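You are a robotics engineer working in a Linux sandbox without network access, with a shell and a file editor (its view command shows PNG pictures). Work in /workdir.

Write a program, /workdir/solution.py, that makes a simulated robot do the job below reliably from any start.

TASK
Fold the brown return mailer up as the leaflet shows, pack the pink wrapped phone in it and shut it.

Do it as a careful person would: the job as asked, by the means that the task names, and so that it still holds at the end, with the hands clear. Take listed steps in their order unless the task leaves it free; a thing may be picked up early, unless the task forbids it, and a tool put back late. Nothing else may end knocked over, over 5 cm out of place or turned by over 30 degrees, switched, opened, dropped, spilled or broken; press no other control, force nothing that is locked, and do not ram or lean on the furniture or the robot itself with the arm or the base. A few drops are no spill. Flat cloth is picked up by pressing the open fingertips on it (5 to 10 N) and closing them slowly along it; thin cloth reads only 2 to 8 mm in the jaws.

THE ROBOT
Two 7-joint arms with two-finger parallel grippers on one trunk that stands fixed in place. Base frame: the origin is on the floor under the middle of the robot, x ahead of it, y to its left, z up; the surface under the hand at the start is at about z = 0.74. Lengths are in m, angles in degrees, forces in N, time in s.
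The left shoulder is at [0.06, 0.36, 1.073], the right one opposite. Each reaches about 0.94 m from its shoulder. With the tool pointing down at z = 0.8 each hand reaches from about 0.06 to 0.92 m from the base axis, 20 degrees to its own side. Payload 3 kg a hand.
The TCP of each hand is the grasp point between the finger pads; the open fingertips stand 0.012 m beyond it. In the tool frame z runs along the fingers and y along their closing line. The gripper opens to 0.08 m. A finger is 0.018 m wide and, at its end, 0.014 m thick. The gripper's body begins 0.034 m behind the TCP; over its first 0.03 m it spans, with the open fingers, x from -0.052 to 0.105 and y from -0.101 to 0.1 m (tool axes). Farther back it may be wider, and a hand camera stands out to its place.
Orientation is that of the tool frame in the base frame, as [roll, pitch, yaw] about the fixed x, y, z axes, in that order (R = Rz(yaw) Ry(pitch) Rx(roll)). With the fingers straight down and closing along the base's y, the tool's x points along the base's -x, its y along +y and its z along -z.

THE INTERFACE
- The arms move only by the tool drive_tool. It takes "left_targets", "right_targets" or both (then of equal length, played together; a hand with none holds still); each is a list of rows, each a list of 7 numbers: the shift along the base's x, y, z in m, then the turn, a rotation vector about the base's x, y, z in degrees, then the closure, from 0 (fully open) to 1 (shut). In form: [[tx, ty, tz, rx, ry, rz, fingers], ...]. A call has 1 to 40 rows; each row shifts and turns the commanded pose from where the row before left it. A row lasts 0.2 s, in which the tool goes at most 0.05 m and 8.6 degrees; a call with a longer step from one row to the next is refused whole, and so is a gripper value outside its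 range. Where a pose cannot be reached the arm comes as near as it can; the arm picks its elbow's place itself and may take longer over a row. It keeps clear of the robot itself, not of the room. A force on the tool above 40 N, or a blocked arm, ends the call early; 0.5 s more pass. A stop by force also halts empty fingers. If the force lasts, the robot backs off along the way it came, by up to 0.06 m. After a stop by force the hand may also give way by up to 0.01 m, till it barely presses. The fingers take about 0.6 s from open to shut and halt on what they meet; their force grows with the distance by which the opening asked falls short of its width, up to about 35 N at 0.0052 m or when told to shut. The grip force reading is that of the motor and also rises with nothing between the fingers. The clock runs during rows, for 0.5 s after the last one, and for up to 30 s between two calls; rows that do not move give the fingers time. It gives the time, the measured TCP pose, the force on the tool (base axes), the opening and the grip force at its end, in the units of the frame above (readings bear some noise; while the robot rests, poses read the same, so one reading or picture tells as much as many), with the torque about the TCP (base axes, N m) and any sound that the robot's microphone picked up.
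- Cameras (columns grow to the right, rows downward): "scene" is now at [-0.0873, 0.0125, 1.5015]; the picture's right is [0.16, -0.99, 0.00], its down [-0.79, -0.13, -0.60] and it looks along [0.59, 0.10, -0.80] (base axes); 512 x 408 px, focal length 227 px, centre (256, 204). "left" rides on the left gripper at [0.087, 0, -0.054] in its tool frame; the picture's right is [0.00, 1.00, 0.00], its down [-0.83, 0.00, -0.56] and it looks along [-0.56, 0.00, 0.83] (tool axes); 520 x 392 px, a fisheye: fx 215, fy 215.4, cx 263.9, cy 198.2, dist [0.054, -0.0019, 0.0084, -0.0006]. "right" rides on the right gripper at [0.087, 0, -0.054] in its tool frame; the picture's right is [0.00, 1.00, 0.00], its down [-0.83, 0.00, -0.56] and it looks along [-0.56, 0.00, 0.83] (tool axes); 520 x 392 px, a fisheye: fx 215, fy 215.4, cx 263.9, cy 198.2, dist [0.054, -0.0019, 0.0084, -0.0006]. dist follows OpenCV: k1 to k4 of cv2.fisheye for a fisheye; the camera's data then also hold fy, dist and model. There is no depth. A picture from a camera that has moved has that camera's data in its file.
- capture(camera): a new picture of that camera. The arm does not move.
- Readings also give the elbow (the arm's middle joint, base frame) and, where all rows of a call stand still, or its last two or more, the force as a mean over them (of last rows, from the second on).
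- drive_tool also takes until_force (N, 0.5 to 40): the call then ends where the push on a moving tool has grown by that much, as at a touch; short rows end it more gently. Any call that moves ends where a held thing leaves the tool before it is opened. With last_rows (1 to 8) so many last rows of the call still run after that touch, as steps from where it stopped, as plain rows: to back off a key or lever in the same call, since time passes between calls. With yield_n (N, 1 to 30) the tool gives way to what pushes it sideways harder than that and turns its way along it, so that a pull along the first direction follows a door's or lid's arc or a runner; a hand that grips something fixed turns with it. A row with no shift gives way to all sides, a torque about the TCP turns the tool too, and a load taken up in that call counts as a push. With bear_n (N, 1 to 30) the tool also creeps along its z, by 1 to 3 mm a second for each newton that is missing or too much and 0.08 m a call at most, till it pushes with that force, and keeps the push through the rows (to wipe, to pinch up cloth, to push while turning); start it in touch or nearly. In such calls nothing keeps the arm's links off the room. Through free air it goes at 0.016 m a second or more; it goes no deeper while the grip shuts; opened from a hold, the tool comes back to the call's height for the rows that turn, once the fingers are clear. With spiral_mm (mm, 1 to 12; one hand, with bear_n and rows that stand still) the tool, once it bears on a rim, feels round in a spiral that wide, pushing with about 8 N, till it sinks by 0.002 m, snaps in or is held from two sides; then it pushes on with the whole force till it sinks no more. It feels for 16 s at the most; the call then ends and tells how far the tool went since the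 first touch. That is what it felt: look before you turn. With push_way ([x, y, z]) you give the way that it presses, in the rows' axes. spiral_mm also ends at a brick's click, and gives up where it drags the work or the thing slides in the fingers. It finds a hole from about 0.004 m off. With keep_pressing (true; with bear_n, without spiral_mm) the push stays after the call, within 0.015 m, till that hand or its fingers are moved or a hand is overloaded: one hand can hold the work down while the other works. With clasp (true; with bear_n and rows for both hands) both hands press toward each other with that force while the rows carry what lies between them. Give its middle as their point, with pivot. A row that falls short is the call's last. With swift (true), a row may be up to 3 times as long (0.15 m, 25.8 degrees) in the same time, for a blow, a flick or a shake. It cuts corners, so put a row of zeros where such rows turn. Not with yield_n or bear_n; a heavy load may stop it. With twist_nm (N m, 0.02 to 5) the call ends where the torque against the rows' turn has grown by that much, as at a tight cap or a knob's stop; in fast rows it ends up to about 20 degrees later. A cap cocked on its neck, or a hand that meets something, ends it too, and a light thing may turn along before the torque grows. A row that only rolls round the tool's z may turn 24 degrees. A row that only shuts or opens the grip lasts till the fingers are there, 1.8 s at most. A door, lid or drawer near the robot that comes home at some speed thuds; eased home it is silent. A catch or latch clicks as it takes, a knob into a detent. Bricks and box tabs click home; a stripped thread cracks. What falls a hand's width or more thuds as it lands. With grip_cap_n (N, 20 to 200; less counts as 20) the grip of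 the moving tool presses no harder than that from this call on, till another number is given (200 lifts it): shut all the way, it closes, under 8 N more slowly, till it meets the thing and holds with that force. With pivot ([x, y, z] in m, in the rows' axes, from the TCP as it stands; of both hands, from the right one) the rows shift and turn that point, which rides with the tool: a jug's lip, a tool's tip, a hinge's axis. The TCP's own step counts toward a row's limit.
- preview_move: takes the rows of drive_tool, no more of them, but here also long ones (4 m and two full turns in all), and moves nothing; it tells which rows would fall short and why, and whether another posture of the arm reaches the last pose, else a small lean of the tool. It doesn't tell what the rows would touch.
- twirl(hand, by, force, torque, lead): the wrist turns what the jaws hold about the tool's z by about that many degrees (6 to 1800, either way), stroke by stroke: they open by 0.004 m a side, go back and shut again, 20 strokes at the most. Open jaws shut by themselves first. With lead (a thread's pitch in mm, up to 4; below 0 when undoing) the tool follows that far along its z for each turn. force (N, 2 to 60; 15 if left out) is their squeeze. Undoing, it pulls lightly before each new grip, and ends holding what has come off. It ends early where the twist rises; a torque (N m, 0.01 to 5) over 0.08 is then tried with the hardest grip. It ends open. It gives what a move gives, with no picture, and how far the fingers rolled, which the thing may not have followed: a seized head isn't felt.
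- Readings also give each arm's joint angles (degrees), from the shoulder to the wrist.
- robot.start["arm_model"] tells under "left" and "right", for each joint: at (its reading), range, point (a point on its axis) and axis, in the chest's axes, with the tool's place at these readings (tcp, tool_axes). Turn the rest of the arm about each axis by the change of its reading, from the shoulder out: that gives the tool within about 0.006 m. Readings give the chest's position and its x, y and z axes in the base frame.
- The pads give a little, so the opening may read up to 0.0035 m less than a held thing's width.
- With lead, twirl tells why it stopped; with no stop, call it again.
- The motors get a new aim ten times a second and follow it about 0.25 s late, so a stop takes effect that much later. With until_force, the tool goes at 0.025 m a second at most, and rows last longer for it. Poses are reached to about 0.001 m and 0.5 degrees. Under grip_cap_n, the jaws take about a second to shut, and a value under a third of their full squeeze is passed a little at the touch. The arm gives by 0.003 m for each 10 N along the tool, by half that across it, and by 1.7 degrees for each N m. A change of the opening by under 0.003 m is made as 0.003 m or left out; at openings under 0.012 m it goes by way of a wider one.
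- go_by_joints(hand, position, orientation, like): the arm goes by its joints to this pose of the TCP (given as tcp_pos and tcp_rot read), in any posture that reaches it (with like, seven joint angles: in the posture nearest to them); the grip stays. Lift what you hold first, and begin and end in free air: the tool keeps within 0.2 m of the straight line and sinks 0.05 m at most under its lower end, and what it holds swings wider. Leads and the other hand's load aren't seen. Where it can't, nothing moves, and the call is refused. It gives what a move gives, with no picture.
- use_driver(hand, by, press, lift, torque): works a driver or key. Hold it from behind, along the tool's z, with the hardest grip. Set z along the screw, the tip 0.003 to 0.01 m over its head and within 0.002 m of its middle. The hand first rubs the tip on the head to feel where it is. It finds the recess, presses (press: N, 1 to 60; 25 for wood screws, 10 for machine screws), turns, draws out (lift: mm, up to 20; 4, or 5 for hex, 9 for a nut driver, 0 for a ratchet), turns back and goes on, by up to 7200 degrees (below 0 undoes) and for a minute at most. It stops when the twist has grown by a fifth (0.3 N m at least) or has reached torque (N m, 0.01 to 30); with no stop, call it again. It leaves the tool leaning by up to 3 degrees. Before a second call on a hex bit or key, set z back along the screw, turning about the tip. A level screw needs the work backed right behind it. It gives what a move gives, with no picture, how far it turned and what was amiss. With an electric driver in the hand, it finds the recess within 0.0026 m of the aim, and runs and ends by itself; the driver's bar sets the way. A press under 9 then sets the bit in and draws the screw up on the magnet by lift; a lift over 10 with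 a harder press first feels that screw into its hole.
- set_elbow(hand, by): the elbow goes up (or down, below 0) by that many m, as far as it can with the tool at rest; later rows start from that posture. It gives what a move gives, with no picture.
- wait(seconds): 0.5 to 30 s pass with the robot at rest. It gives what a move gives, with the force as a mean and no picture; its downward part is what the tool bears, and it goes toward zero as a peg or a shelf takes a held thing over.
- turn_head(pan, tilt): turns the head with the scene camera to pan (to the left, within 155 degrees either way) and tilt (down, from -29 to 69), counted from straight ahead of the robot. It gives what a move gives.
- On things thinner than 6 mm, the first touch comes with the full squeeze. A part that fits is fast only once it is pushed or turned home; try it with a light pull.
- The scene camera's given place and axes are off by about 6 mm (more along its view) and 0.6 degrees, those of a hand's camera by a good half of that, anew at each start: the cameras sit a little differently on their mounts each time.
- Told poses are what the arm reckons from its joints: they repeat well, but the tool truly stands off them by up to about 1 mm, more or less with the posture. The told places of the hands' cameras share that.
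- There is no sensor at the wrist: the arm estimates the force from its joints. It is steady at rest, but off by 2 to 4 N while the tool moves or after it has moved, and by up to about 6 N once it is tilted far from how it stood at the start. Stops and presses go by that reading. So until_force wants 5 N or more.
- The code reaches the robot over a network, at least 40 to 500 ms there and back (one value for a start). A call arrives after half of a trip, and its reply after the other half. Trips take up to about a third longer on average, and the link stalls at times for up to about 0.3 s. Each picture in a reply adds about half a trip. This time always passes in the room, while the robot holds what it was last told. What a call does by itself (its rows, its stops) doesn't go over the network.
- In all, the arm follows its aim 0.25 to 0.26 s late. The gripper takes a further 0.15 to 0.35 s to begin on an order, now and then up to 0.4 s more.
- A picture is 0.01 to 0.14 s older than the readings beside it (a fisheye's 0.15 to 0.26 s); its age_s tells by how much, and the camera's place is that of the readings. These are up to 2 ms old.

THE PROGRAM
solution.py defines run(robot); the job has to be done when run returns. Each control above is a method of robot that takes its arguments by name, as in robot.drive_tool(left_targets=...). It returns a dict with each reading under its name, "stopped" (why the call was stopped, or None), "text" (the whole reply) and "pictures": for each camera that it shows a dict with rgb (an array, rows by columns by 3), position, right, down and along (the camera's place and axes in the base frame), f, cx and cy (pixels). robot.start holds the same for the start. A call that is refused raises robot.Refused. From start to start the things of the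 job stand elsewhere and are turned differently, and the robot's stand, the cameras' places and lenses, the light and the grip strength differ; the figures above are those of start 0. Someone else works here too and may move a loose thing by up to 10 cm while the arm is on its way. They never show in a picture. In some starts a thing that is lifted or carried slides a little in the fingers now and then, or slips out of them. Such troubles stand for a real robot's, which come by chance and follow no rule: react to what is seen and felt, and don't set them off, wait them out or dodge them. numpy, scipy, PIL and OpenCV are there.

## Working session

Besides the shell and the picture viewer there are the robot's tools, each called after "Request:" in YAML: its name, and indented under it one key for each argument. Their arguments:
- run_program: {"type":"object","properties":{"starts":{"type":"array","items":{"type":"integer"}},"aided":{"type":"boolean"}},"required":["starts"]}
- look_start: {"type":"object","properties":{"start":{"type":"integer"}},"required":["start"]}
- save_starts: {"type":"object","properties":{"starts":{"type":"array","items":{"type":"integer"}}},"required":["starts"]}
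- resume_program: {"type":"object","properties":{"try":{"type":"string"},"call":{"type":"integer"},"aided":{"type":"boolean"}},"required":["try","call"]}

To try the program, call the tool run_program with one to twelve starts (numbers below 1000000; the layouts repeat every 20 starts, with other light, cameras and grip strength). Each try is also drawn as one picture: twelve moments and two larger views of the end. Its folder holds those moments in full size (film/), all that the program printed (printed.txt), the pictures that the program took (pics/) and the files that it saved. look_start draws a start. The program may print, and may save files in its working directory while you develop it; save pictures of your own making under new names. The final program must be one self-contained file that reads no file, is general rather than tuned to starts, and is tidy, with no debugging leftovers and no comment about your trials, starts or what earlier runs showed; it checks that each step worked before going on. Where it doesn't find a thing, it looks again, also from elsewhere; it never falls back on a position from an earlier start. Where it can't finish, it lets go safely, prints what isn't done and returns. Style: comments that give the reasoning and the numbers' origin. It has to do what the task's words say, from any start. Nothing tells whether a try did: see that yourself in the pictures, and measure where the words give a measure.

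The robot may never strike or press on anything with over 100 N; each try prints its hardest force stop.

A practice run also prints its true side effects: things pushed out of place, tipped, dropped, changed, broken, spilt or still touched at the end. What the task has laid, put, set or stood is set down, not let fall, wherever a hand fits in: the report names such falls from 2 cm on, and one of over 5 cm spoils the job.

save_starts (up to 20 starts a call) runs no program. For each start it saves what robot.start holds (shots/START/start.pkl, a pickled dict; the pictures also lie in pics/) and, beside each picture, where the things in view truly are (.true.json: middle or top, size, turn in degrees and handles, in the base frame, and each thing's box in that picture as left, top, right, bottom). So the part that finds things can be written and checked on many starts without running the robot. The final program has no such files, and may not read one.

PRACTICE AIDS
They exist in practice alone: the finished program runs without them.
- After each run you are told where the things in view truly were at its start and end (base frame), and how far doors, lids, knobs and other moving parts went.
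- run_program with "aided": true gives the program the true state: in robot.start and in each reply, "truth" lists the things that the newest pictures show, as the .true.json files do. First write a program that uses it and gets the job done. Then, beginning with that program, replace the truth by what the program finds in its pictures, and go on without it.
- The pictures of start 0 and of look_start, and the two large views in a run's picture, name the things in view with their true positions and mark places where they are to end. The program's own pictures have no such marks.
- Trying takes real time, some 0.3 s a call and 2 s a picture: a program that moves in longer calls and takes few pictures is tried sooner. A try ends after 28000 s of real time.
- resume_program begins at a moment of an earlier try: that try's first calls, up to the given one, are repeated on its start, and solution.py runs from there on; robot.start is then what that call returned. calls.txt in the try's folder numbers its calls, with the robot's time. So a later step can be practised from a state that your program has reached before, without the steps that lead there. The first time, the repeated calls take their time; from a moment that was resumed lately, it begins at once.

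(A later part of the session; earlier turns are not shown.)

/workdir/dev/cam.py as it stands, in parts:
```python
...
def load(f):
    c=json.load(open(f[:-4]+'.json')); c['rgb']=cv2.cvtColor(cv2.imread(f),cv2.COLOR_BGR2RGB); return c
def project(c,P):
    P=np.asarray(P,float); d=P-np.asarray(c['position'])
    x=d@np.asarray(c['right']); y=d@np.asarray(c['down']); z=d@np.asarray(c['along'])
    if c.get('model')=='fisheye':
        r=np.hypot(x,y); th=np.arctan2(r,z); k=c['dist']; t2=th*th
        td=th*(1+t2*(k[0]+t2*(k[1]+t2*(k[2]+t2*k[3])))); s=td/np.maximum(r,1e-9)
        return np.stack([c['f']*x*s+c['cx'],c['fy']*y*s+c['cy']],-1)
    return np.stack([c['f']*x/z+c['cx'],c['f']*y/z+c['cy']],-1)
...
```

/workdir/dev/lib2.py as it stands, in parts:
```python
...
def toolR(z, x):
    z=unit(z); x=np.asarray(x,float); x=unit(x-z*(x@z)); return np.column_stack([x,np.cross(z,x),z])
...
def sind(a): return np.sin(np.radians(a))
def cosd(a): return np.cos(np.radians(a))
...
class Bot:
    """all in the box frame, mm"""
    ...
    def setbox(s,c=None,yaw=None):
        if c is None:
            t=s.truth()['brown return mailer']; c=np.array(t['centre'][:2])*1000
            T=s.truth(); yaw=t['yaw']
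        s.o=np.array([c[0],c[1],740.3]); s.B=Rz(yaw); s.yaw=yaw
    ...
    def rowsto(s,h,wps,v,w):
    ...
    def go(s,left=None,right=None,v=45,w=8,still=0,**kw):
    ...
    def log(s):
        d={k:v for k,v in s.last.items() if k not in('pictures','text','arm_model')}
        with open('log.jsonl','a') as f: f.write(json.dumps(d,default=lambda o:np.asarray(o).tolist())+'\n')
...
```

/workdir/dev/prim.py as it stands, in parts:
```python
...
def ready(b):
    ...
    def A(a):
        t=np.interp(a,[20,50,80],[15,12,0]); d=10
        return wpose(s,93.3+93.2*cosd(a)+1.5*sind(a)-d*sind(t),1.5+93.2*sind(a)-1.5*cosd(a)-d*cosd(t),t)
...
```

Request:
resume_program:
  try: "078_start17"
  call: 262
  aided: true

```text
start 17: the program ran to its end; ended at 550 s after 29 calls; force stops 0; side effects: none; picture: runs/083_start17/film.png
truly, at the start (base frame, m): brown return mailer middle [0.426, 0.065, 0.741], turned -17.0 degrees; pink wrapped phone middle [0.539, -0.114, 0.751], turned 156.0 degrees; brown return mailer inside top [0.427, 0.068, 0.743], turned -17.0 degrees; red front shell middle [0.564, -0.318, 0.751], turned -90.0 degrees; white keypad middle [0.424, -0.318, 0.756], turned -90.0 degrees; brown return mailer right front ear middle [0.512, -0.038, 0.741], turned to -0.0 degrees (shut 90.0, open 0.0); green keypad board middle [0.564, -0.403, 0.754], turned -90.0 degrees; small display middle [0.424, -0.403, 0.755], turned -90.0 degrees; large parts board middle [0.507, -0.403, 0.746], turned -90.0 degrees; brown return mailer front wall middle [0.405, -0.006, 0.741], turned to 0.0 degrees (shut 90.0, open 0.0); brown return mailer tuck flap middle [0.49, 0.27, 0.741], turned to -0.0 degrees (shut 90.0, open 0.0); brown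 return mailer right inner wall middle [0.586, 0.016, 0.741], turned to 0.0 degrees (shut 90.0, open 0.0); brown return mailer right wall top middle [0.562, 0.023, 0.741], turned to 0.0 degrees (shut 90.0, open 0.0); brown return mailer lid middle [0.469, 0.205, 0.741], turned to -0.0 degrees (shut 90.0, open 0.0); brown return mailer right outer wall middle [0.537, 0.03, 0.741], turned to -0.0 degrees (shut 90.0, open 0.0); brown return mailer left lid wing middle [0.376, 0.235, 0.741], turned to 0.0 degrees (shut 90.0, open 0.0)
truly, at the end (base frame, m): brown return mailer middle [0.416, 0.028, 0.741], turned -95.0 degrees; pink wrapped phone middle [0.412, 0.025, 0.754], turned -95.0 degrees; brown return mailer inside top [0.42, 0.028, 0.743], turned -95.0 degrees; brown return mailer front wall middle [0.364, 0.033, 0.764], turned to 89.0 degrees (shut 90.0, open 0.0); brown return mailer tuck flap middle [0.367, 0.032, 0.763], turned to 88.3 degrees (shut 90.0, open 0.0); brown return mailer lid middle [0.416, 0.028, 0.784], turned to 91.1 degrees (shut 90.0, open 0.0); brown return mailer back wall middle [0.467, 0.024, 0.764], turned to 91.5 degrees (shut 90.0, open 0.0); brown return mailer left wall top middle [0.424, 0.118, 0.786], turned to 91.3 degrees (shut 90.0, open 0.0); brown return mailer right wall top middle [0.408, -0.062, 0.787], turned to 87.9 degrees (shut 90.0, open 0.0); brown return mailer left lid wing middle [0.422, 0.106, 0.769], turned to 103.4 degrees (shut 90.0, open 0.0); brown return mailer right lid wing middle [0.409, -0.05, 0.769], turned to 103.2 degrees (shut 90.0, open 0.0); brown return mailer left inner wall middle [0.423, 0.114, 0.765], turned to 87.8 degrees (shut 90.0, open 0.0); brown return mailer right inner wall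 middle [0.409, -0.058, 0.765], turned to 91.1 degrees (shut 90.0, open 0.0); brown return mailer left outer wall middle [0.424, 0.121, 0.764], turned to 89.4 degrees (shut 90.0, open 0.0); brown return mailer right outer wall middle [0.408, -0.065, 0.764], turned to 89.4 degrees (shut 90.0, open 0.0); white keypad middle [0.424, -0.318, 0.756], turned -90.0 degrees
truly, parts that move: brown return mailer right front ear turns from 90 (shut) to 0 (open) degrees: -0 at the start, -0 to 89.4 on the way, 89.4 at the end; brown return mailer front wall turns from 90 (shut) to 0 (open) degrees: 0 at the start, 0 to 89.5 on the way, 89 at the end; brown return mailer tuck flap turns from 90 (shut) to 0 (open) degrees: -0 at the start, -0 to 111.2 on the way, 88.3 at the end; brown return mailer right inner wall turns from 90 (shut) to 0 (open) degrees: 0 at the start, 0 to 91.1 on the way, 91.1 at the end; brown return mailer right wall top turns from 90 (shut) to 0 (open) degrees: 0 at the start, 0 to 87.9 on the way, 87.9 at the end; brown return mailer lid turns from 90 (shut) to 0 (open) degrees: -0 at the start, -11.7 to 91.1 on the way, 91.1 at the end; brown return mailer right outer wall turns from 90 (shut) to 0 (open) degrees: -0 at the start, -0 to 89.4 on the way, 89.4 at the end; brown return mailer left lid wing turns from 90 (shut) to 0 (open) degrees: 0 at the start, 0 to 103.4 on the way, 103.4 at the end
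   q [ 28.  24. -22. 106.   9.  88. -93.] [  -2.  -17.    8.  168.   86.   72. -150.]
   q [ 28.  24. -22. 106.   9.  88. -93.] [ 27.  18.  14. 119.  -7.  43.  50.]
ready l:-260,102,198 F-0,-0,-1 w59 r:-0,77,175 F0,0,0 w60 Lfear=89 Linn=87 Lout=89 Ltop=91 Lwing=103 Rinn=91 Rout=89 Rtop=87 Rwing=103 bwall=90 fwall=89 lid=-11 tuck=60 | 0,0,1 0 0
l0 l:-260,102,198 F-0,0,-1 w59 r:-1,47,167 F1,2,1 w60 lid=-1 tuck=64 | 0,0,1 0 0
l20 l:-260,102,198 F-0,0,-1 w59 r:0,10,156 F0,2,1 w60 lid=16 tuck=69 | 0,-1,1 0 0
l40 l:-260,102,198 F-0,0,-2 w59 r:-0,-21,136 F2,2,4 w60 Rfear=89 lid=37 tuck=63 | -0,2,1 0 0
l60 l:-260,102,198 F-0,0,-2 w59 r:0,-47,105 F1,1,1 w60 lid=57 | 1,4,1 0 0
hook l:0,42,68 F-1,-1,-4 w59 r:0,-47,105 F1,1,0 w60  | 1,5,1 0 0
   q [ 41.  38.  -8. 104.  22.  73. -74.] [ 52.  15.  -1. 139. -62.  23. 113.]
over l:0,38,68 F1,1,-1 w59 r:0,-79,96 F1,1,-1 w60 tuck=60 | 1,0,1 0 0
t75 l:0,37,68 F1,1,-2 w59 r:0,-70,84 F0,-1,0 w60 tuck=77 | 1,0,1 0 0
t95 l:-0,38,67 F1,3,-1 w59 r:-0,-62,78 F0,-2,-0 w60 tuck=92 | 0,2,1 0 0
t112 l:-0,38,67 F0,3,-2 w59 r:0,-55,76 F1,-3,-1 w60 tuck=107 | 0,2,1 0 0
th26 l:-0,38,64 F-1,2,2 w59 r:-0,-54,68 F1,-3,-1 w60 lid=61 tuck=111 | 0,3,1 0 0
th22 l:0,39,60 F-2,3,4 w59 r:-0,-56,65 F1,-2,-1 w60 lid=65 tuck=108 | 0,3,1 0 0
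th18 l:1,39,57 F1,3,4 w59 r:0,-58,64 F1,-2,-0 w60 lid=68 tuck=101 | 1,3,1 0 0
th15 l:0,39,55 F-1,1,7 w60 r:1,-60,64 F1,1,-2 w60 lid=70 | 1,3,1 0 0
away l:0,38,53 F-1,-0,5 w59 r:1,-134,108 F0,1,-1 w60 lid=72 | 0,2,1 0 0
l10 l:-0,32,52 F-2,-0,2 w62 r:1,-133,108 F0,1,-1 w60 lid=78 tuck=98 | -0,-4,1 0 0
l5 l:-0,27,52 F1,1,2 w66 r:0,-133,108 F0,1,-1 w60 lid=83 tuck=95 | 0,-9,1 0 0
l0 l:1,21,51 F0,1,3 w72 r:0,-133,108 F0,1,-1 w60 lid=89 tuck=90 | 1,-14,1 0 0
home l:0,21,50 F1,1,2 w72 r:0,-133,108 F0,1,-1 w60 lid=91 tuck=88 | 1,-15,1 0 0
free l:-0,24,152 F2,-0,-2 w72 r:1,-133,108 F0,1,-1 w60  | 1,-15,1 0 0
end l:-0,24,153 F1,-0,-2 w72 r:0,-133,108 F0,1,-1 w60  | 1,-15,1 0 0
```

View /workdir/runs/083_start17/film.png

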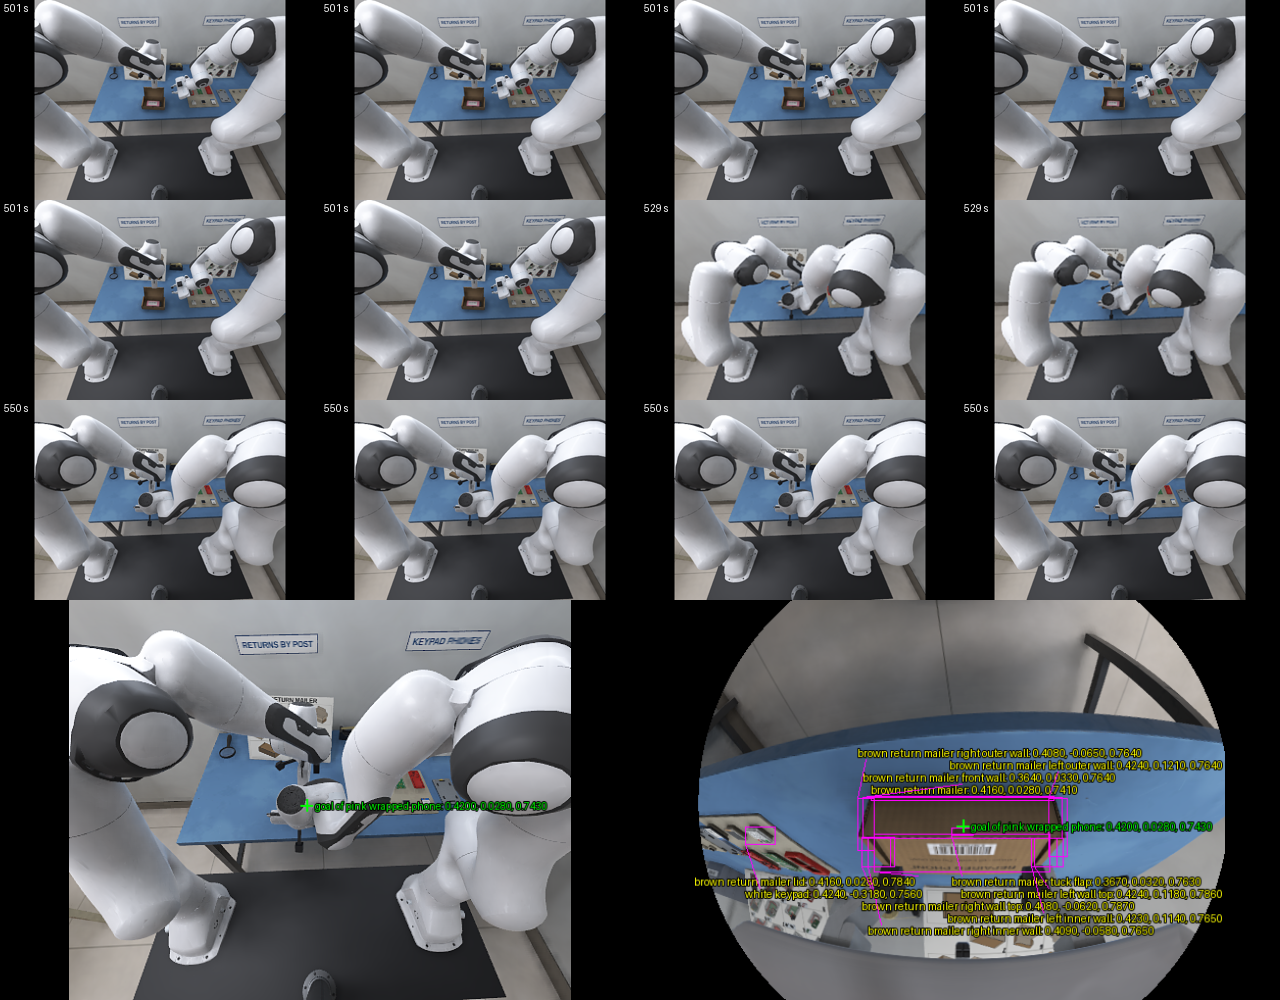

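```bash
cd /workdir; cat tmp/o.py; cat dev/cam.py; python3 tmp/o.py 15 18 14 2 10 3
```

```text
import sys; sys.path.insert(0,'dev')
from cam import *
ims=[]
for s in map(int,sys.argv[1:]):
    c=load(f'shots/{s}/pics/000_scene.png')
    im=ortho(c,(0,0),-90,(-0.65,0.45),(0.05,0.95),0.0035,0.7403)[...,::-1].copy()
    for x in np.arange(0.2,0.9,0.1): cv2.line(im,(0,int((0.95-x)/0.0035)),(8,int((0.95-x)/0.0035)),(0,0,255),1)
    cv2.line(im,(int(.65/.0035),245),(int(.65/.0035),257),(0,0,255),1)
    cv2.putText(im,str(s),(12,14),0,0.5,(0,255,255),1); ims.append(im)
cv2.imwrite('tmp/a.png',np.vstack([np.hstack(ims[i:i+4]) for i in range(0,len(ims),4)]))
import numpy as np, cv2, json
def load(f):
    c=json.load(open(f[:-4]+'.json')); c['rgb']=cv2.cvtColor(cv2.imread(f),cv2.COLOR_BGR2RGB); return c
def project(c,P):
    P=np.asarray(P,float); d=P-np.asarray(c['position'])
    x=d@np.asarray(c['right']); y=d@np.asarray(c['down']); z=d@np.asarray(c['along'])
    if c.get('model')=='fisheye':
        r=np.hypot(x,y); th=np.arctan2(r,z); k=c['dist']; t2=th*th
        td=th*(1+t2*(k[0]+t2*(k[1]+t2*(k[2]+t2*k[3])))); s=td/np.maximum(r,1e-9)
        return np.stack([c['f']*x*s+c['cx'],c['fy']*y*s+c['cy']],-1)
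    return np.stack([c['f']*x/z+c['cx'],c['f']*y/z+c['cy']],-1)
def ortho(c,o,yaw,xr,yr,res,z):
    a=np.radians(yaw); ex=np.array([np.cos(a),np.sin(a),0]); ey=np.array([-np.sin(a),np.cos(a),0])
    X,Y=np.meshgrid(np.arange(xr[0],xr[1],res),np.arange(yr[1],yr[0],-res))
    P=np.array([o[0],o[1],z])+X[...,None]*ex+Y[...,None]*ey
    uv=project(c,P).astype(np.float32)
    return cv2.remap(c['rgb'],uv[...,0],uv[...,1],cv2.INTER_CUBIC)Traceback (most recent call last):
  File "/workdir/tmp/o.py", line 10, in <module>
    cv2.imwrite('tmp/a.png',np.vstack([np.hstack(ims[i:i+4]) for i in range(0,len(ims),4)]))
                            ~~~~~~~~~^^^^^^^^^^^^^^^^^^^^^^^^^^^^^^^^^^^^^^^^^^^^^^^^^^^^^^
    return _nx.concatenate(arrs, 0, dtype=dtype, casting=casting)
           ~~~~~~~~~~~~~~~^^^^^^^^^^^^^^^^^^^^^^^^^^^^^^^^^^^^^^^
ValueError: all the input array dimensions except for the concatenation axis must match exactly, but along dimension 1, the array at index 0 has size 1260 and the array at index 1 has size 630
```

View /workdir/tmp/a.png

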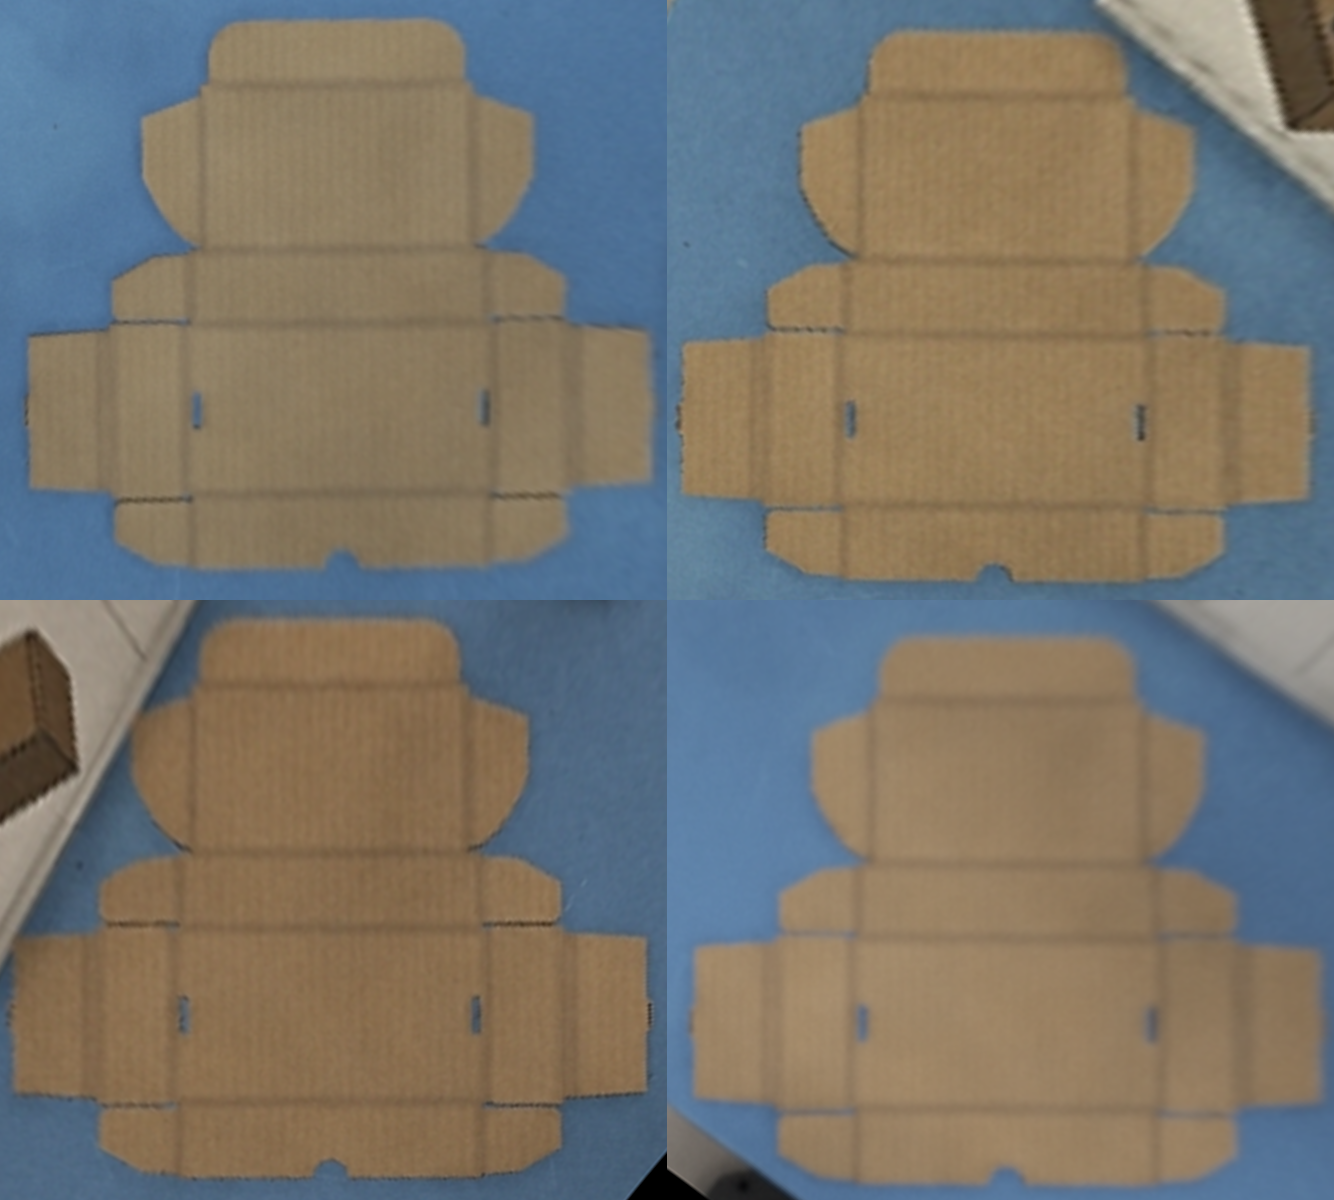

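```bash
cd /workdir; python3 tmp/o.py 15 18 14 2 10 3 11 16 0 1 4 19
```

```text
(no output)
```

View /workdir/tmp/a.png

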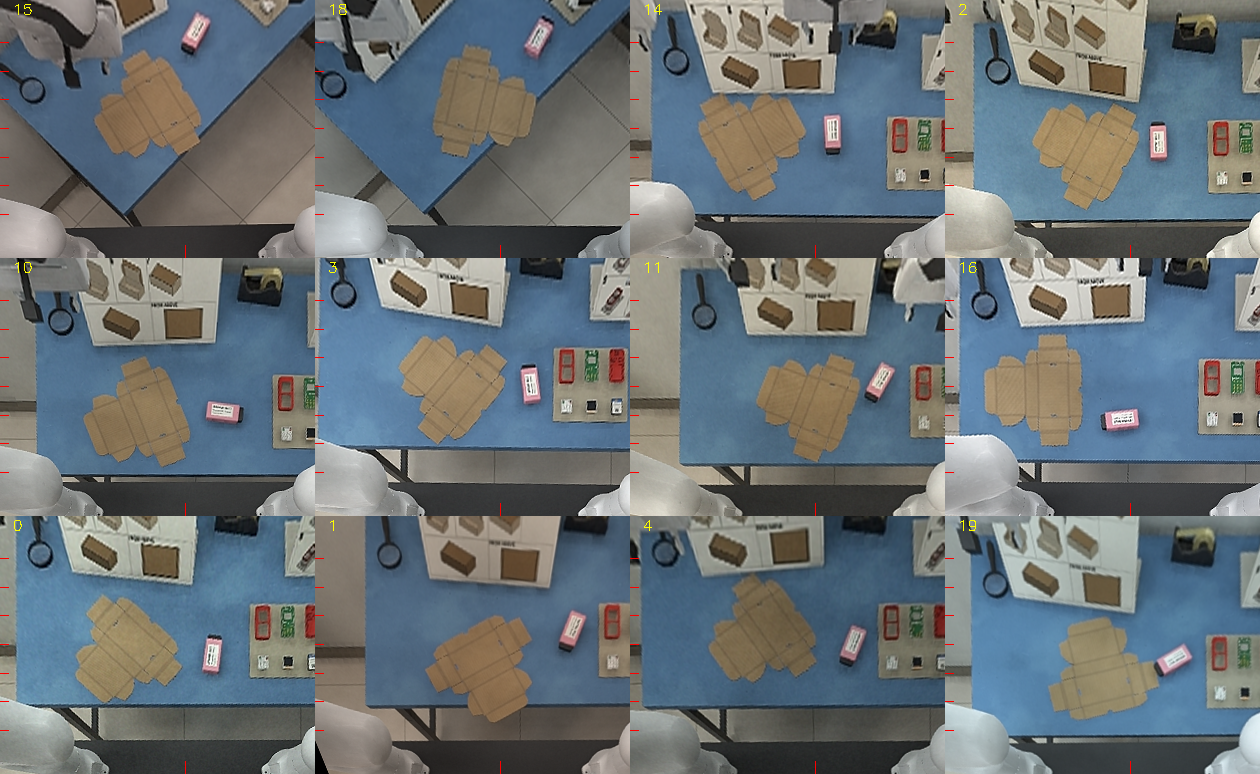

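```bash
cd /workdir; ls runs | head -80 | tr '\n' ' '; echo; cat runs/032*/printed.txt | cut -c1-220 | head -50; tail -25 runs/032*/solution.py
```

```text
002_start6 003_start19 004_start19 005_start8 006_start8 007_start8 008_start5 009_start5 010_start5 011_start5 012_start5 013_start5 014_start5 015_start5 016_start5 017_start5 018_start5 019_start5 020_start5 021_start5 022_start5 023_start5 024_start5 025_start5 026_start5 027_start13 027_start16 028_start16 029_start16 030_start16 031_start16 032_start13 033_start17 034_start17 035_start17 036_start17 037_start17 038_start17 039_start17 040_start17 041_start13 042_start13 043_start17 044_start17 045_start17 046_start17 047_start17 048_start17 049_start17 050_start17 051_start17 052_start17 053_start17 054_start17 055_start17 056_start17 057_start17 058_start17 059_start17 060_start17 061_start17 062_start17 063_start17 064_start17 065_start17 066_start17 067_start17 068_start17 069_start17 070_start17 071_start17 072_start17 073_start17 074_start17 075_start17 076_start17 077_start17 078_start17 079_start17 080_start17 
0 0 want 216 got 214.0 [0.5 0.2 0.4]
1 0 want 120 got 119.0 [ 1.3 -0.9  1.1]
2 0 want 80 got 79.0 [ 0.8 -0.5 -0.1]
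3 0 want 166 got 164.0 [ 1.9 -1.3  0.7]
4 0 want 260 got 258.0 [ 1.4 -0.1  2.1]
   !! ['stopped in row 17 (left hand): the arm was blocked (arm near the other arm); the commanded pose is now the measured one']
STOPPED stopped in row 17 (left hand): the arm was blocked (arm near the other arm); the commanded pose is now the measured one
5 1 want 120 got 159.0 [ 2.2 -0.1  1.4]
   !! ['right hand out of reach, approached as far as the arm can: row 2 (row 2: joint 4 at its end (1 is at the shoulder); short by 0.009 m and 0.0 degrees)']
STOPPED None
    d=np.array([d[0],d[1],0.]); R=toolR(-Z*cosd(tilt)-d*sind(tilt),d)
    return (at([P[0],P[1],3-depth],R,[9,0,12.4]),R,G(w))
up=lambda w,h=90:(w[0]+[0,0,h],w[1],w[2])
def off(w,v): return (w[0]+np.asarray(v,float),w[1],w[2])
def run(robot):
    b=Bot(robot); b.setbox([400,50],0.0)
    X,Y=np.array([1.,0,0]),np.array([0,1.,0])
    def T(lean,t,cam): return toolR(-Z*cosd(t)-np.array(lean)*sind(t),cam)
    C=[(Y,T(Y,0,-X),T(-Y,0,-X)),(Y,T(Y,0,Y),T(-Y,0,-Y)),(Y,T(Y,20,Y),T(-Y,20,-Y)),(Y,T(Y,0,Y),T(-Y,0,-X)),(Y,T(Y,-15,-X),T(-Y,-15,-X)),
       (X,T(X,0,X),T(-X,0,-X)),(X,T(X,15,X),T(-X,15,-X)),(X,T(X,15,X),T(-X,-20,-Y))]
    out=[]
    for d,RL,RR in C:
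        c=np.array([0,0,130.])
        b.go(left=[(c+Y*200+d*(60 if d is X else 0),)],right=[(c-Y*200-d*(60 if d is X else 0),)])
        if d is X and len(out)==5: b.go(left=[(None,T(Y,0,Y))])
        b.go(left=[(None,RL)],right=[(None,RR)])
        if d is X: b.go(left=[(c+Y*200+d*150,),(c+d*150,)],right=[(c-Y*200-d*150,),(c-d*150,)])
        s=150
        while hand_gap((c+d*s,RL,80),(c-d*s,RR,80))[0]>12: s-=1
        try: b.go(left=[(c+d*150,),(c+d*s,None,None,5)],right=[(c-d*150,),(c-d*s,None,None,5)]); st=0
        except SystemExit: st=1
        print(len(out),st,'want',2*s,'got',np.linalg.norm(b.meas(L)[0]-b.meas(Rr)[0]).round(),b.F(L))
        out.append((st,b.last['left_joint angles'],b.last['right_joint angles']))
        b.go(left=[(c+d*150,RL)],right=[(c-d*150,RR)])
    json.dump(out,open('guard.json','w'))
```

```bash
cd /workdir; grep -l -i "trunk\|robot itself\|own base\|the base\|body" runs/*/printed.txt | head; grep -h -i "out of reach\|blocked" runs/*/printed.txt | sed 's/row [0-9]*//g' | cut -c1-200 | sort | uniq -c | sort -rn | head -20
```

```text
runs/024_start5/printed.txt
runs/025_start5/printed.txt
runs/028_start16/printed.txt
runs/034_start17/printed.txt
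runs/041_start13/printed.txt
runs/042_start13/printed.txt
runs/054_start17/printed.txt
runs/055_start17/printed.txt
runs/056_start17/printed.txt
runs/059_start17/printed.txt
      4    !! ['right hand out of reach, approached as far as the arm can:  (: joint 2, 7 at its end (1 is at the shoulder); short by 0.021 m and 1.0 degrees)']
      3    !! ['right hand out of reach, approached as far as the arm can:  (: joint 2, 7 at its end (1 is at the shoulder); short by 0.025 m and 0.0 degrees)']
      3    !! ['right hand out of reach, approached as far as the arm can:  (: joint 2, 7 at its end (1 is at the shoulder); short by 0.001 m and 7.0 degrees)']
      2    !! ['right hand out of reach, approached as far as the arm can:  (: the arm would meet the other arm; short by 0.009 m and 0.0 degrees)']
      2    !! ['right hand out of reach, approached as far as the arm can:  (: the arm would meet the other arm; short by 0.005 m and 0.0 degrees)']
      2    !! ['right hand out of reach, approached as far as the arm can:  (: joint 2, 7 at its end (1 is at the shoulder); short by 0.034 m and 0.0 degrees)']
      2    !! ['right hand out of reach, approached as far as the arm can:  (: joint 2, 7 at its end (1 is at the shoulder); short by 0.032 m and 0.0 degrees)']
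      2    !! ['right hand out of reach, approached as far as the arm can:  (: joint 2, 7 at its end (1 is at the shoulder); short by 0.031 m and 0.0 degrees)']
      2    !! ['right hand out of reach, approached as far as the arm can:  (: joint 2, 7 at its end (1 is at the shoulder); short by 0.011 m and 1.0 degrees)']
      1 STOPPED stopped in  (left hand): the arm was blocked (arm near the other arm); the commanded pose is now the measured one
      1    !! ['stopped in  (left hand): the arm was blocked (arm near the other arm); the commanded pose is now the measured one']
      1    !! ['right hand out of reach, approached as far as the arm can:  (: the arm would meet the other arm; short by 0.02 m and 0.0 degrees)']
      1    !! ['right hand out of reach, approached as far as the arm can:  (: the arm would meet the other arm; short by 0.015 m and 0.0 degrees)']
      1    !! ['right hand out of reach, approached as far as the arm can:  (: the arm would meet the other arm; short by 0.01 m and 0.0 degrees)']
      1    !! ['right hand out of reach, approached as far as the arm can:  (: the arm would meet the other arm; short by 0.006 m and 0.0 degrees)']
      1    !! ['right hand out of reach, approached as far as the arm can:  (: the arm would meet the other arm; short by 0.004 m and 4.0 degrees)']
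      1    !! ['right hand out of reach, approached as far as the arm can:  (: the arm would meet the other arm; short by 0.004 m and 0.0 degrees)']
      1    !! ['right hand out of reach, approached as far as the arm can:  (: the arm is stretched; short by 0.035 m and 6.0 degrees)']
      1    !! ['right hand out of reach, approached as far as the arm can:  (: joint 7 at its end (1 is at the shoulder); short by 0.01 m and 1.0 degrees)']
      1    !! ['right hand out of reach, approached as far as the arm can:  (: joint 7 at its end (1 is at the shoulder); short by 0.001 m and 7.0 degrees)']
```

```bash
cd /workdir; cat > dev/e57.py <<'EOF'
import re
def run(robot):
    b=Bot(robot); b.setbox([0,0],0.0); ready(b)
    b.go(left=[([450,400,250],)],right=[([450,-400,250],)])
    first=True
    for h,sg in ((L,1),(Rr,-1)):
      for name,az,lean in (('out',90,0),('135',135,0),('near',180,0),('near22',180,22),('150/22',150,22)):
        if h==Rr and name in('out',): continue
        res=[]
        for y in (300,200,100,0,-100,-200):
            d=np.array([cosd(az),sg*sind(az),0]); R=toolR(-Z*cosd(lean)-d*sind(lean),d)
            rows,_=b.rowsto(h,[([450,sg*y,150],R),([450,sg*y,13],)],1000,400)
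            n0=len(rows); rows+=[[-0.01,0,0,0,0,0,0]]*36
            r=robot.preview_move(**{h+'_targets':rows})
            if first: print(r['text'][:600],r.keys()); first=False
            m=re.search(r'row (\d+): ([^;]*)',r['text'])
            res.append('%d:%s'%(y,('%d %s'%(450-10*(int(m.group(1))-n0),m.group(2)[-22:])) if m else 'ok'))
        print(h,name,' | '.join(res))
EOF
cat dev/lib2.py dev/prim.py dev/e57.py > solution.py
```

```text
(no output)
```

Request:
run_program:
  starts: [2]
  aided: true

```text
start 2: the program ran to its end; ended at 28 s after 59 calls; force stops 0; side effects: none; picture: runs/084_start2/film.png
truly, at the start (base frame, m): brown return mailer middle [0.411, 0.101, 0.741], turned -28.0 degrees; pink wrapped phone middle [0.456, -0.101, 0.751], turned 1.0 degrees; brown return mailer inside top [0.413, 0.105, 0.743], turned -28.0 degrees; brown return mailer tuck flap middle [0.513, 0.291, 0.741], turned to -0.0 degrees (shut 90.0, open 0.0); brown return mailer lid middle [0.48, 0.231, 0.741], turned to -0.0 degrees (shut 90.0, open 0.0); brown return mailer left lid wing middle [0.395, 0.278, 0.741], turned to 0.0 degrees (shut 90.0, open 0.0); brown return mailer right inner wall middle [0.558, 0.023, 0.741], turned to 0.0 degrees (shut 90.0, open 0.0); brown return mailer right front ear middle [0.476, -0.015, 0.741], turned to -0.0 degrees (shut 90.0, open 0.0); brown return mailer right wall top middle [0.536, 0.035, 0.741], turned to 0.0 degrees (shut 90.0, open 0.0); brown return mailer right lid wing middle [0.567, 0.186, 0.741], turned to 0.0 degrees (shut 90.0, open 0.0); brown return mailer right outer wall middle [0.513, 0.047, 0.741], turned to -0.0 degrees (shut 90.0, open 0.0); brown return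 mailer back wall middle [0.446, 0.167, 0.741], turned to -0.0 degrees (shut 90.0, open 0.0); leaflet middle [0.726, 0.158, 0.873], turned -99.0 degrees; brown return mailer left back ear middle [0.347, 0.218, 0.741], turned to 0.0 degrees (shut 90.0, open 0.0); red front shell middle [0.464, -0.318, 0.751], turned -90.0 degrees; tape dispenser middle [0.81, -0.23, 0.776], turned -98.0 degrees
truly, at the end (base frame, m): brown return mailer middle [0.411, 0.101, 0.741], turned -28.0 degrees; pink wrapped phone middle [0.456, -0.101, 0.751], turned 1.0 degrees; brown return mailer inside top [0.413, 0.105, 0.743], turned -28.0 degrees; green keypad board middle [0.464, -0.403, 0.754], turned -90.0 degrees; large parts board middle [0.406, -0.404, 0.746], turned -90.0 degrees; red back shell middle [0.464, -0.488, 0.758], turned -90.0 degrees; red front shell middle [0.464, -0.318, 0.751], turned -90.0 degrees; small display middle [0.324, -0.403, 0.755], turned -90.0 degrees; brown return mailer tuck flap middle [0.513, 0.291, 0.741], turned to -0.0 degrees (shut 90.0, open 0.0); white keypad middle [0.324, -0.318, 0.756], turned -90.0 degrees; flat phone cell middle [0.324, -0.488, 0.756], turned -90.0 degrees; brown return mailer left lid wing middle [0.395, 0.278, 0.741], turned to 0.0 degrees (shut 90.0, open 0.0); brown return mailer lid middle [0.48, 0.231, 0.741], turned to -0.0 degrees (shut 90.0, open 0.0); brown return mailer left back ear middle [0.347, 0.218, 0.741], turned to 0.0 degrees (shut 90.0, open 0.0); brown return mailer back wall middle [0.446, 0.167, 0.741], turned to -0.0 degrees (shut 90.0, open 0.0); brown return mailer right lid wing middle [0.567, 0.186, 0.741], turned to 0.0 degrees (shut 90.0, open 0.0)
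truly, parts that move: brown return mailer tuck flap turns from 90 (shut) to 0 (open) degrees: -0 at the start, -0 to -0 on the way, -0 at the end; brown return mailer lid turns from 90 (shut) to 0 (open) degrees: -0 at the start, -0 to -0 on the way, -0 at the end; brown return mailer left lid wing turns from 90 (shut) to 0 (open) degrees: 0 at the start, 0 to 0 on the way, 0 at the end; brown return mailer right inner wall turns from 90 (shut) to 0 (open) degrees: 0 at the start, 0 to 0 on the way, 0 at the end; brown return mailer right front ear turns from 90 (shut) to 0 (open) degrees: -0 at the start, -0 to -0 on the way, -0 at the end; brown return mailer right wall top turns from 90 (shut) to 0 (open) degrees: 0 at the start, 0 to 0 on the way, 0 at the end; brown return mailer right lid wing turns from 90 (shut) to 0 (open) degrees: 0 at the start, 0 to 0 on the way, 0 at the end; brown return mailer right outer wall turns from 90 (shut) to 0 (open) degrees: -0 at the start, -0 to -0 on the way, -0 at the end
left [ 17.   3.  16. 138. -22.  52. -42.] [0.2388, 0.4439, 1.3331]
right [ 22.   3.  11. 138. -22.  52. -41.] [0.239, -0.442, 1.333]
left hand would fall short: row 22, 23, 24, 25, 26, 27, 28, 29, 30, 31, 32, 33, 34, 35, 36, 37, 38 (row 22: the arm would meet the robot's body; short by 0.004 m and 0.0 degrees; no clear posture reaches the last pose from here) dict_keys(['stopped', 'text', 'left hand would fall short', 'truth', 'pictures'])
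left out 300:250  meet the robot's body | 200:210  meet the robot's body | 100:210  meet the robot's body | 0:210  meet the robot's body | -100:210  meet the robot's body | -200:210  meet the robot's body
left 135 300:240  meet the robot's body | 200:200  meet the robot's body | 100:200  meet the robot's body | 0:200  meet the robot's body | -100:200  meet the robot's body | -200:200  meet the robot's body
left near 300:250  meet the robot's body | 200:160  meet the robot's body | 100:160  meet the robot's body | 0:160  meet the robot's body | -100:160  meet the robot's body | -200:160  meet the robot's body
left near22 300:270 (1 is at the shoulder) | 200:260  meet the robot's body | 100:160  meet the robot's body | 0:160  meet the robot's body | -100:160  meet the robot's body | -200:180  meet the robot's body
left 150/22 300:270  meet the robot's body | 200:230  meet the robot's body | 100:190  meet the robot's body | 0:190  meet the robot's body | -100:190  meet the robot's body | -200:190  meet the robot's body
right 135 300:240  meet the robot's body | 200:200  meet the robot's body | 100:200  meet the robot's body | 0:200  meet the robot's body | -100:200  meet the robot's body | -200:200  meet the robot's body
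right near 300:250  meet the robot's body | 200:160  meet the robot's body | 100:160  meet the robot's body | 0:160  meet the robot's body | -100:160  meet the robot's body | -200:160  meet the robot's body
right near22 300:270 (1 is at the shoulder) | 200:260  meet the robot's body | 100:160  meet the robot's body | 0:160  meet the robot's body | -100:160  meet the robot's body | -200:180  meet the robot's body
right 150/22 300:270  meet the robot's body | 200:210 (1 is at the shoulder) | 100:190  meet the robot's body | 0:190  meet the robot's body | -100:190  meet the robot's body | -200:190  meet the robot's body
```

```bash
cd /workdir; cat > tmp/col.py <<'EOF'
import sys,pickle,json; sys.path.insert(0,'dev')
from cam import *
np.set_printoptions(precision=2,suppress=True,linewidth=200)
def truth(n):
    T={}
    for c in ['scene','left','right']:
        for t in json.load(open(f'/workdir/shots/{n}/pics/000_{c}.true.json'))['things']: T[t['name']]=t
    return T
if __name__=='__main__':
  for cam in ('scene','left'):
   for n in range(20):
    c=load(f'shots/{n}/pics/000_{cam}.png'); T=truth(n); im=c['rgb'].astype(float)
    lg=np.log(im+8); A=np.dstack([lg[...,0]-lg[...,2],lg[...,1]-(lg[...,0]+lg[...,2])/2,lg.mean(2)])
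    def samp(t,pts,z):
        a=np.radians(t['yaw']); R=np.array([[np.cos(a),-np.sin(a)],[np.sin(a),np.cos(a)]])
        P=np.column_stack([np.array(pts)/1000@R.T+t['centre'][:2],np.full(len(pts),z)]); uv=project(c,P).round().astype(int)
        ok=(uv[:,0]>=0)&(uv[:,0]<im.shape[1])&(uv[:,1]>=0)&(uv[:,1]<im.shape[0])
        return np.median(A[uv[ok,1],uv[ok,0]],0) if ok.any() else np.zeros(3)
    m=T['brown return mailer']
    card=samp(m,[(x,y) for x in(-60,0,60) for y in(-40,0,60,120,180)],0.743)
    blue=np.median(A[(A[...,0]<-0.35)],0)
    pk=A[(A[...,1]<-0.1)&(A[...,0]>0.0)&(A[...,2]>4.5)]
    print(cam,n,'blue',blue,'card',card,'d',card-blue,'pink',len(pk),np.median(pk,0) if len(pk) else '')
EOF
python3 tmp/col.py
```

```text
scene 0 blue [-0.54  0.07  4.77] card [0.41 0.1  4.91] d [0.95 0.03 0.14] pink 297 [ 0.22 -0.14  4.95]
scene 1 blue [-0.43  0.02  4.67] card [0.53 0.04 4.72] d [0.96 0.02 0.05] pink 385 [ 0.35 -0.16  4.76]
scene 2 blue [-0.44  0.07  4.84] card [0.49 0.08 4.95] d [0.93 0.02 0.11] pink 397 [ 0.33 -0.14  4.76]
scene 3 blue [-0.53  0.04  4.79] card [0.42 0.06 4.93] d [0.95 0.02 0.14] pink 345 [ 0.24 -0.17  4.94]
scene 4 blue [-0.54  0.06  4.52] card [0.43 0.07 4.58] d [0.97 0.02 0.06] pink 113 [ 0.17 -0.14  4.93]
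scene 5 blue [-0.45  0.04  4.63] card [0.5  0.06 4.73] d [0.96 0.03 0.1 ] pink 344 [ 0.31 -0.16  4.99]
scene 6 blue [-0.47  0.03  4.74] card [0.49 0.06 4.8 ] d [0.96 0.02 0.06] pink 339 [ 0.29 -0.17  4.77]
scene 7 blue [-0.46  0.04  4.64] card [0.51 0.06 4.72] d [0.97 0.02 0.08] pink 347 [ 0.31 -0.16  4.75]
scene 8 blue [-0.65  0.02  4.68] card [0.3  0.04 4.85] d [0.95 0.02 0.17] pink 252 [ 0.16 -0.16  4.75]
scene 9 blue [-0.56  0.06  5.05] card [0.35 0.07 5.16] d [0.92 0.01 0.1 ] pink 671 [ 0.44 -0.17  4.83]
scene 10 blue [-0.52  0.05  4.72] card [0.45 0.07 4.81] d [0.96 0.03 0.08] pink 444 [ 0.26 -0.17  4.93]
scene 11 blue [-0.45  0.05  4.7 ] card [0.5  0.08 4.8 ] d [0.96 0.02 0.1 ] pink 192 [ 0.28 -0.14  5.01]
scene 12 blue [-0.55  0.06  4.59] card [0.42 0.08 4.73] d [0.97 0.02 0.14] pink 146 [ 0.17 -0.15  5.  ]
scene 13 blue [-0.4   0.06  4.74] card [0.54 0.08 4.85] d [0.94 0.02 0.11] pink 456 [ 0.38 -0.15  4.83]
scene 14 blue [-0.48  0.04  4.76] card [0.47 0.06 4.84] d [0.95 0.02 0.08] pink 303 [ 0.37 -0.15  4.78]
scene 15 blue [-0.46  0.01  4.67] card [0.5  0.04 4.81] d [0.96 0.02 0.14] pink 106 [ 0.25 -0.15  5.1 ]
scene 16 blue [-0.55  0.04  4.85] card [0.39 0.05 4.95] d [0.94 0.02 0.1 ] pink 536 [ 0.23 -0.2   4.83]
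scene 17 blue [-0.55  0.01  4.6 ] card [0.41 0.03 4.74] d [0.96 0.02 0.14] pink 175 [ 0.17 -0.18  5.02]
scene 18 blue [-0.57  0.04  4.63] card [0.38 0.06 4.76] d [0.96 0.02 0.12] pink 65 [ 0.13 -0.15  5.  ]
scene 19 blue [-0.62  0.07  4.84] card [0.31 0.09 4.94] d [0.93 0.01 0.11] pink 294 [ 0.27 -0.15  4.72]
left 0 blue [-0.44  0.04  4.77] card [0.53 0.08 4.72] d [ 0.97  0.03 -0.06] pink 456 [ 0.32 -0.19  4.87]
left 1 blue [-0.56  0.03  4.66] card [0.4  0.06 4.7 ] d [0.96 0.02 0.04] pink 422 [ 0.21 -0.21  4.96]
left 2 blue [-0.42  0.06  4.9 ] card [0.53 0.09 4.96] d [0.94 0.03 0.06] pink 738 [ 0.34 -0.19  5.14]
left 3 blue [-0.56  0.04  4.7 ] card [0.41 0.06 4.71] d [0.97 0.02 0.01] pink 745 [ 0.22 -0.21  4.99]
left 4 blue [-0.48  0.05  4.56] card [0.47 0.06 4.53] d [ 0.96  0.02 -0.03] pink 423 [ 0.29 -0.19  4.86]
left 5 blue [-0.5   0.03  4.66] card [0.46 0.05 4.69] d [0.96 0.02 0.03] pink 626 [ 0.28 -0.22  4.98]
left 6 blue [-0.41  0.04  4.7 ] card [0.54 0.06 4.7 ] d [ 0.95  0.02 -0.  ] pink 243 [ 0.36 -0.21  4.99]
left 7 blue [-0.47  0.03  4.55] card [0.49 0.06 4.55] d [ 0.96  0.03 -0.  ] pink 726 [ 0.3  -0.21  4.87]
left 8 blue [-0.54  0.03  4.84] card [0.41 0.04 4.88] d [0.95 0.02 0.04] pink 681 [ 0.24 -0.22  4.94]
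left 9 blue [-0.54  0.04  4.87] card [0.41 0.05 4.92] d [0.94 0.01 0.05] pink 826 [ 0.23 -0.21  5.09]
left 10 blue [-0.52  0.04  4.56] card [0.45 0.06 4.65] d [0.97 0.02 0.09] pink 641 [ 0.25 -0.2   5.01]
left 11 blue [-0.43  0.05  4.66] card [0.54 0.07 4.7 ] d [0.97 0.02 0.03] pink 679 [ 0.35 -0.18  5.04]
left 12 blue [-0.51  0.03  4.64] card [0.45 0.06 4.67] d [0.96 0.02 0.03] pink 588 [ 0.28 -0.22  4.95]
left 13 blue [-0.47  0.05  4.78] card [0.49 0.08 4.83] d [0.96 0.03 0.05] pink 440 [ 0.31 -0.2   4.92]
left 14 blue [-0.46  0.03  4.69] card [0.5  0.05 4.73] d [0.96 0.02 0.05] pink 549 [ 0.32 -0.21  4.98]
left 15 blue [-0.47  0.02  4.67] card [0.49 0.05 4.8 ] d [0.96 0.02 0.13] pink 122 [ 0.26 -0.18  5.09]
left 16 blue [-0.61  0.04  4.79] card [0.35 0.06 4.83] d [0.95 0.01 0.04] pink 585 [ 0.16 -0.19  5.15]
left 17 blue [-0.6   0.02  4.69] card [0.35 0.04 4.74] d [0.95 0.02 0.05] pink 486 [ 0.17 -0.22  5.02]
left 18 blue [-0.54  0.04  4.57] card [0.43 0.06 4.71] d [0.97 0.02 0.15] pink 276 [ 0.22 -0.19  4.98]
left 19 blue [-0.55  0.06  4.86] card [0.4  0.08 4.91] d [0.95 0.02 0.05] pink 609 [ 0.21 -0.18  5.15]
```

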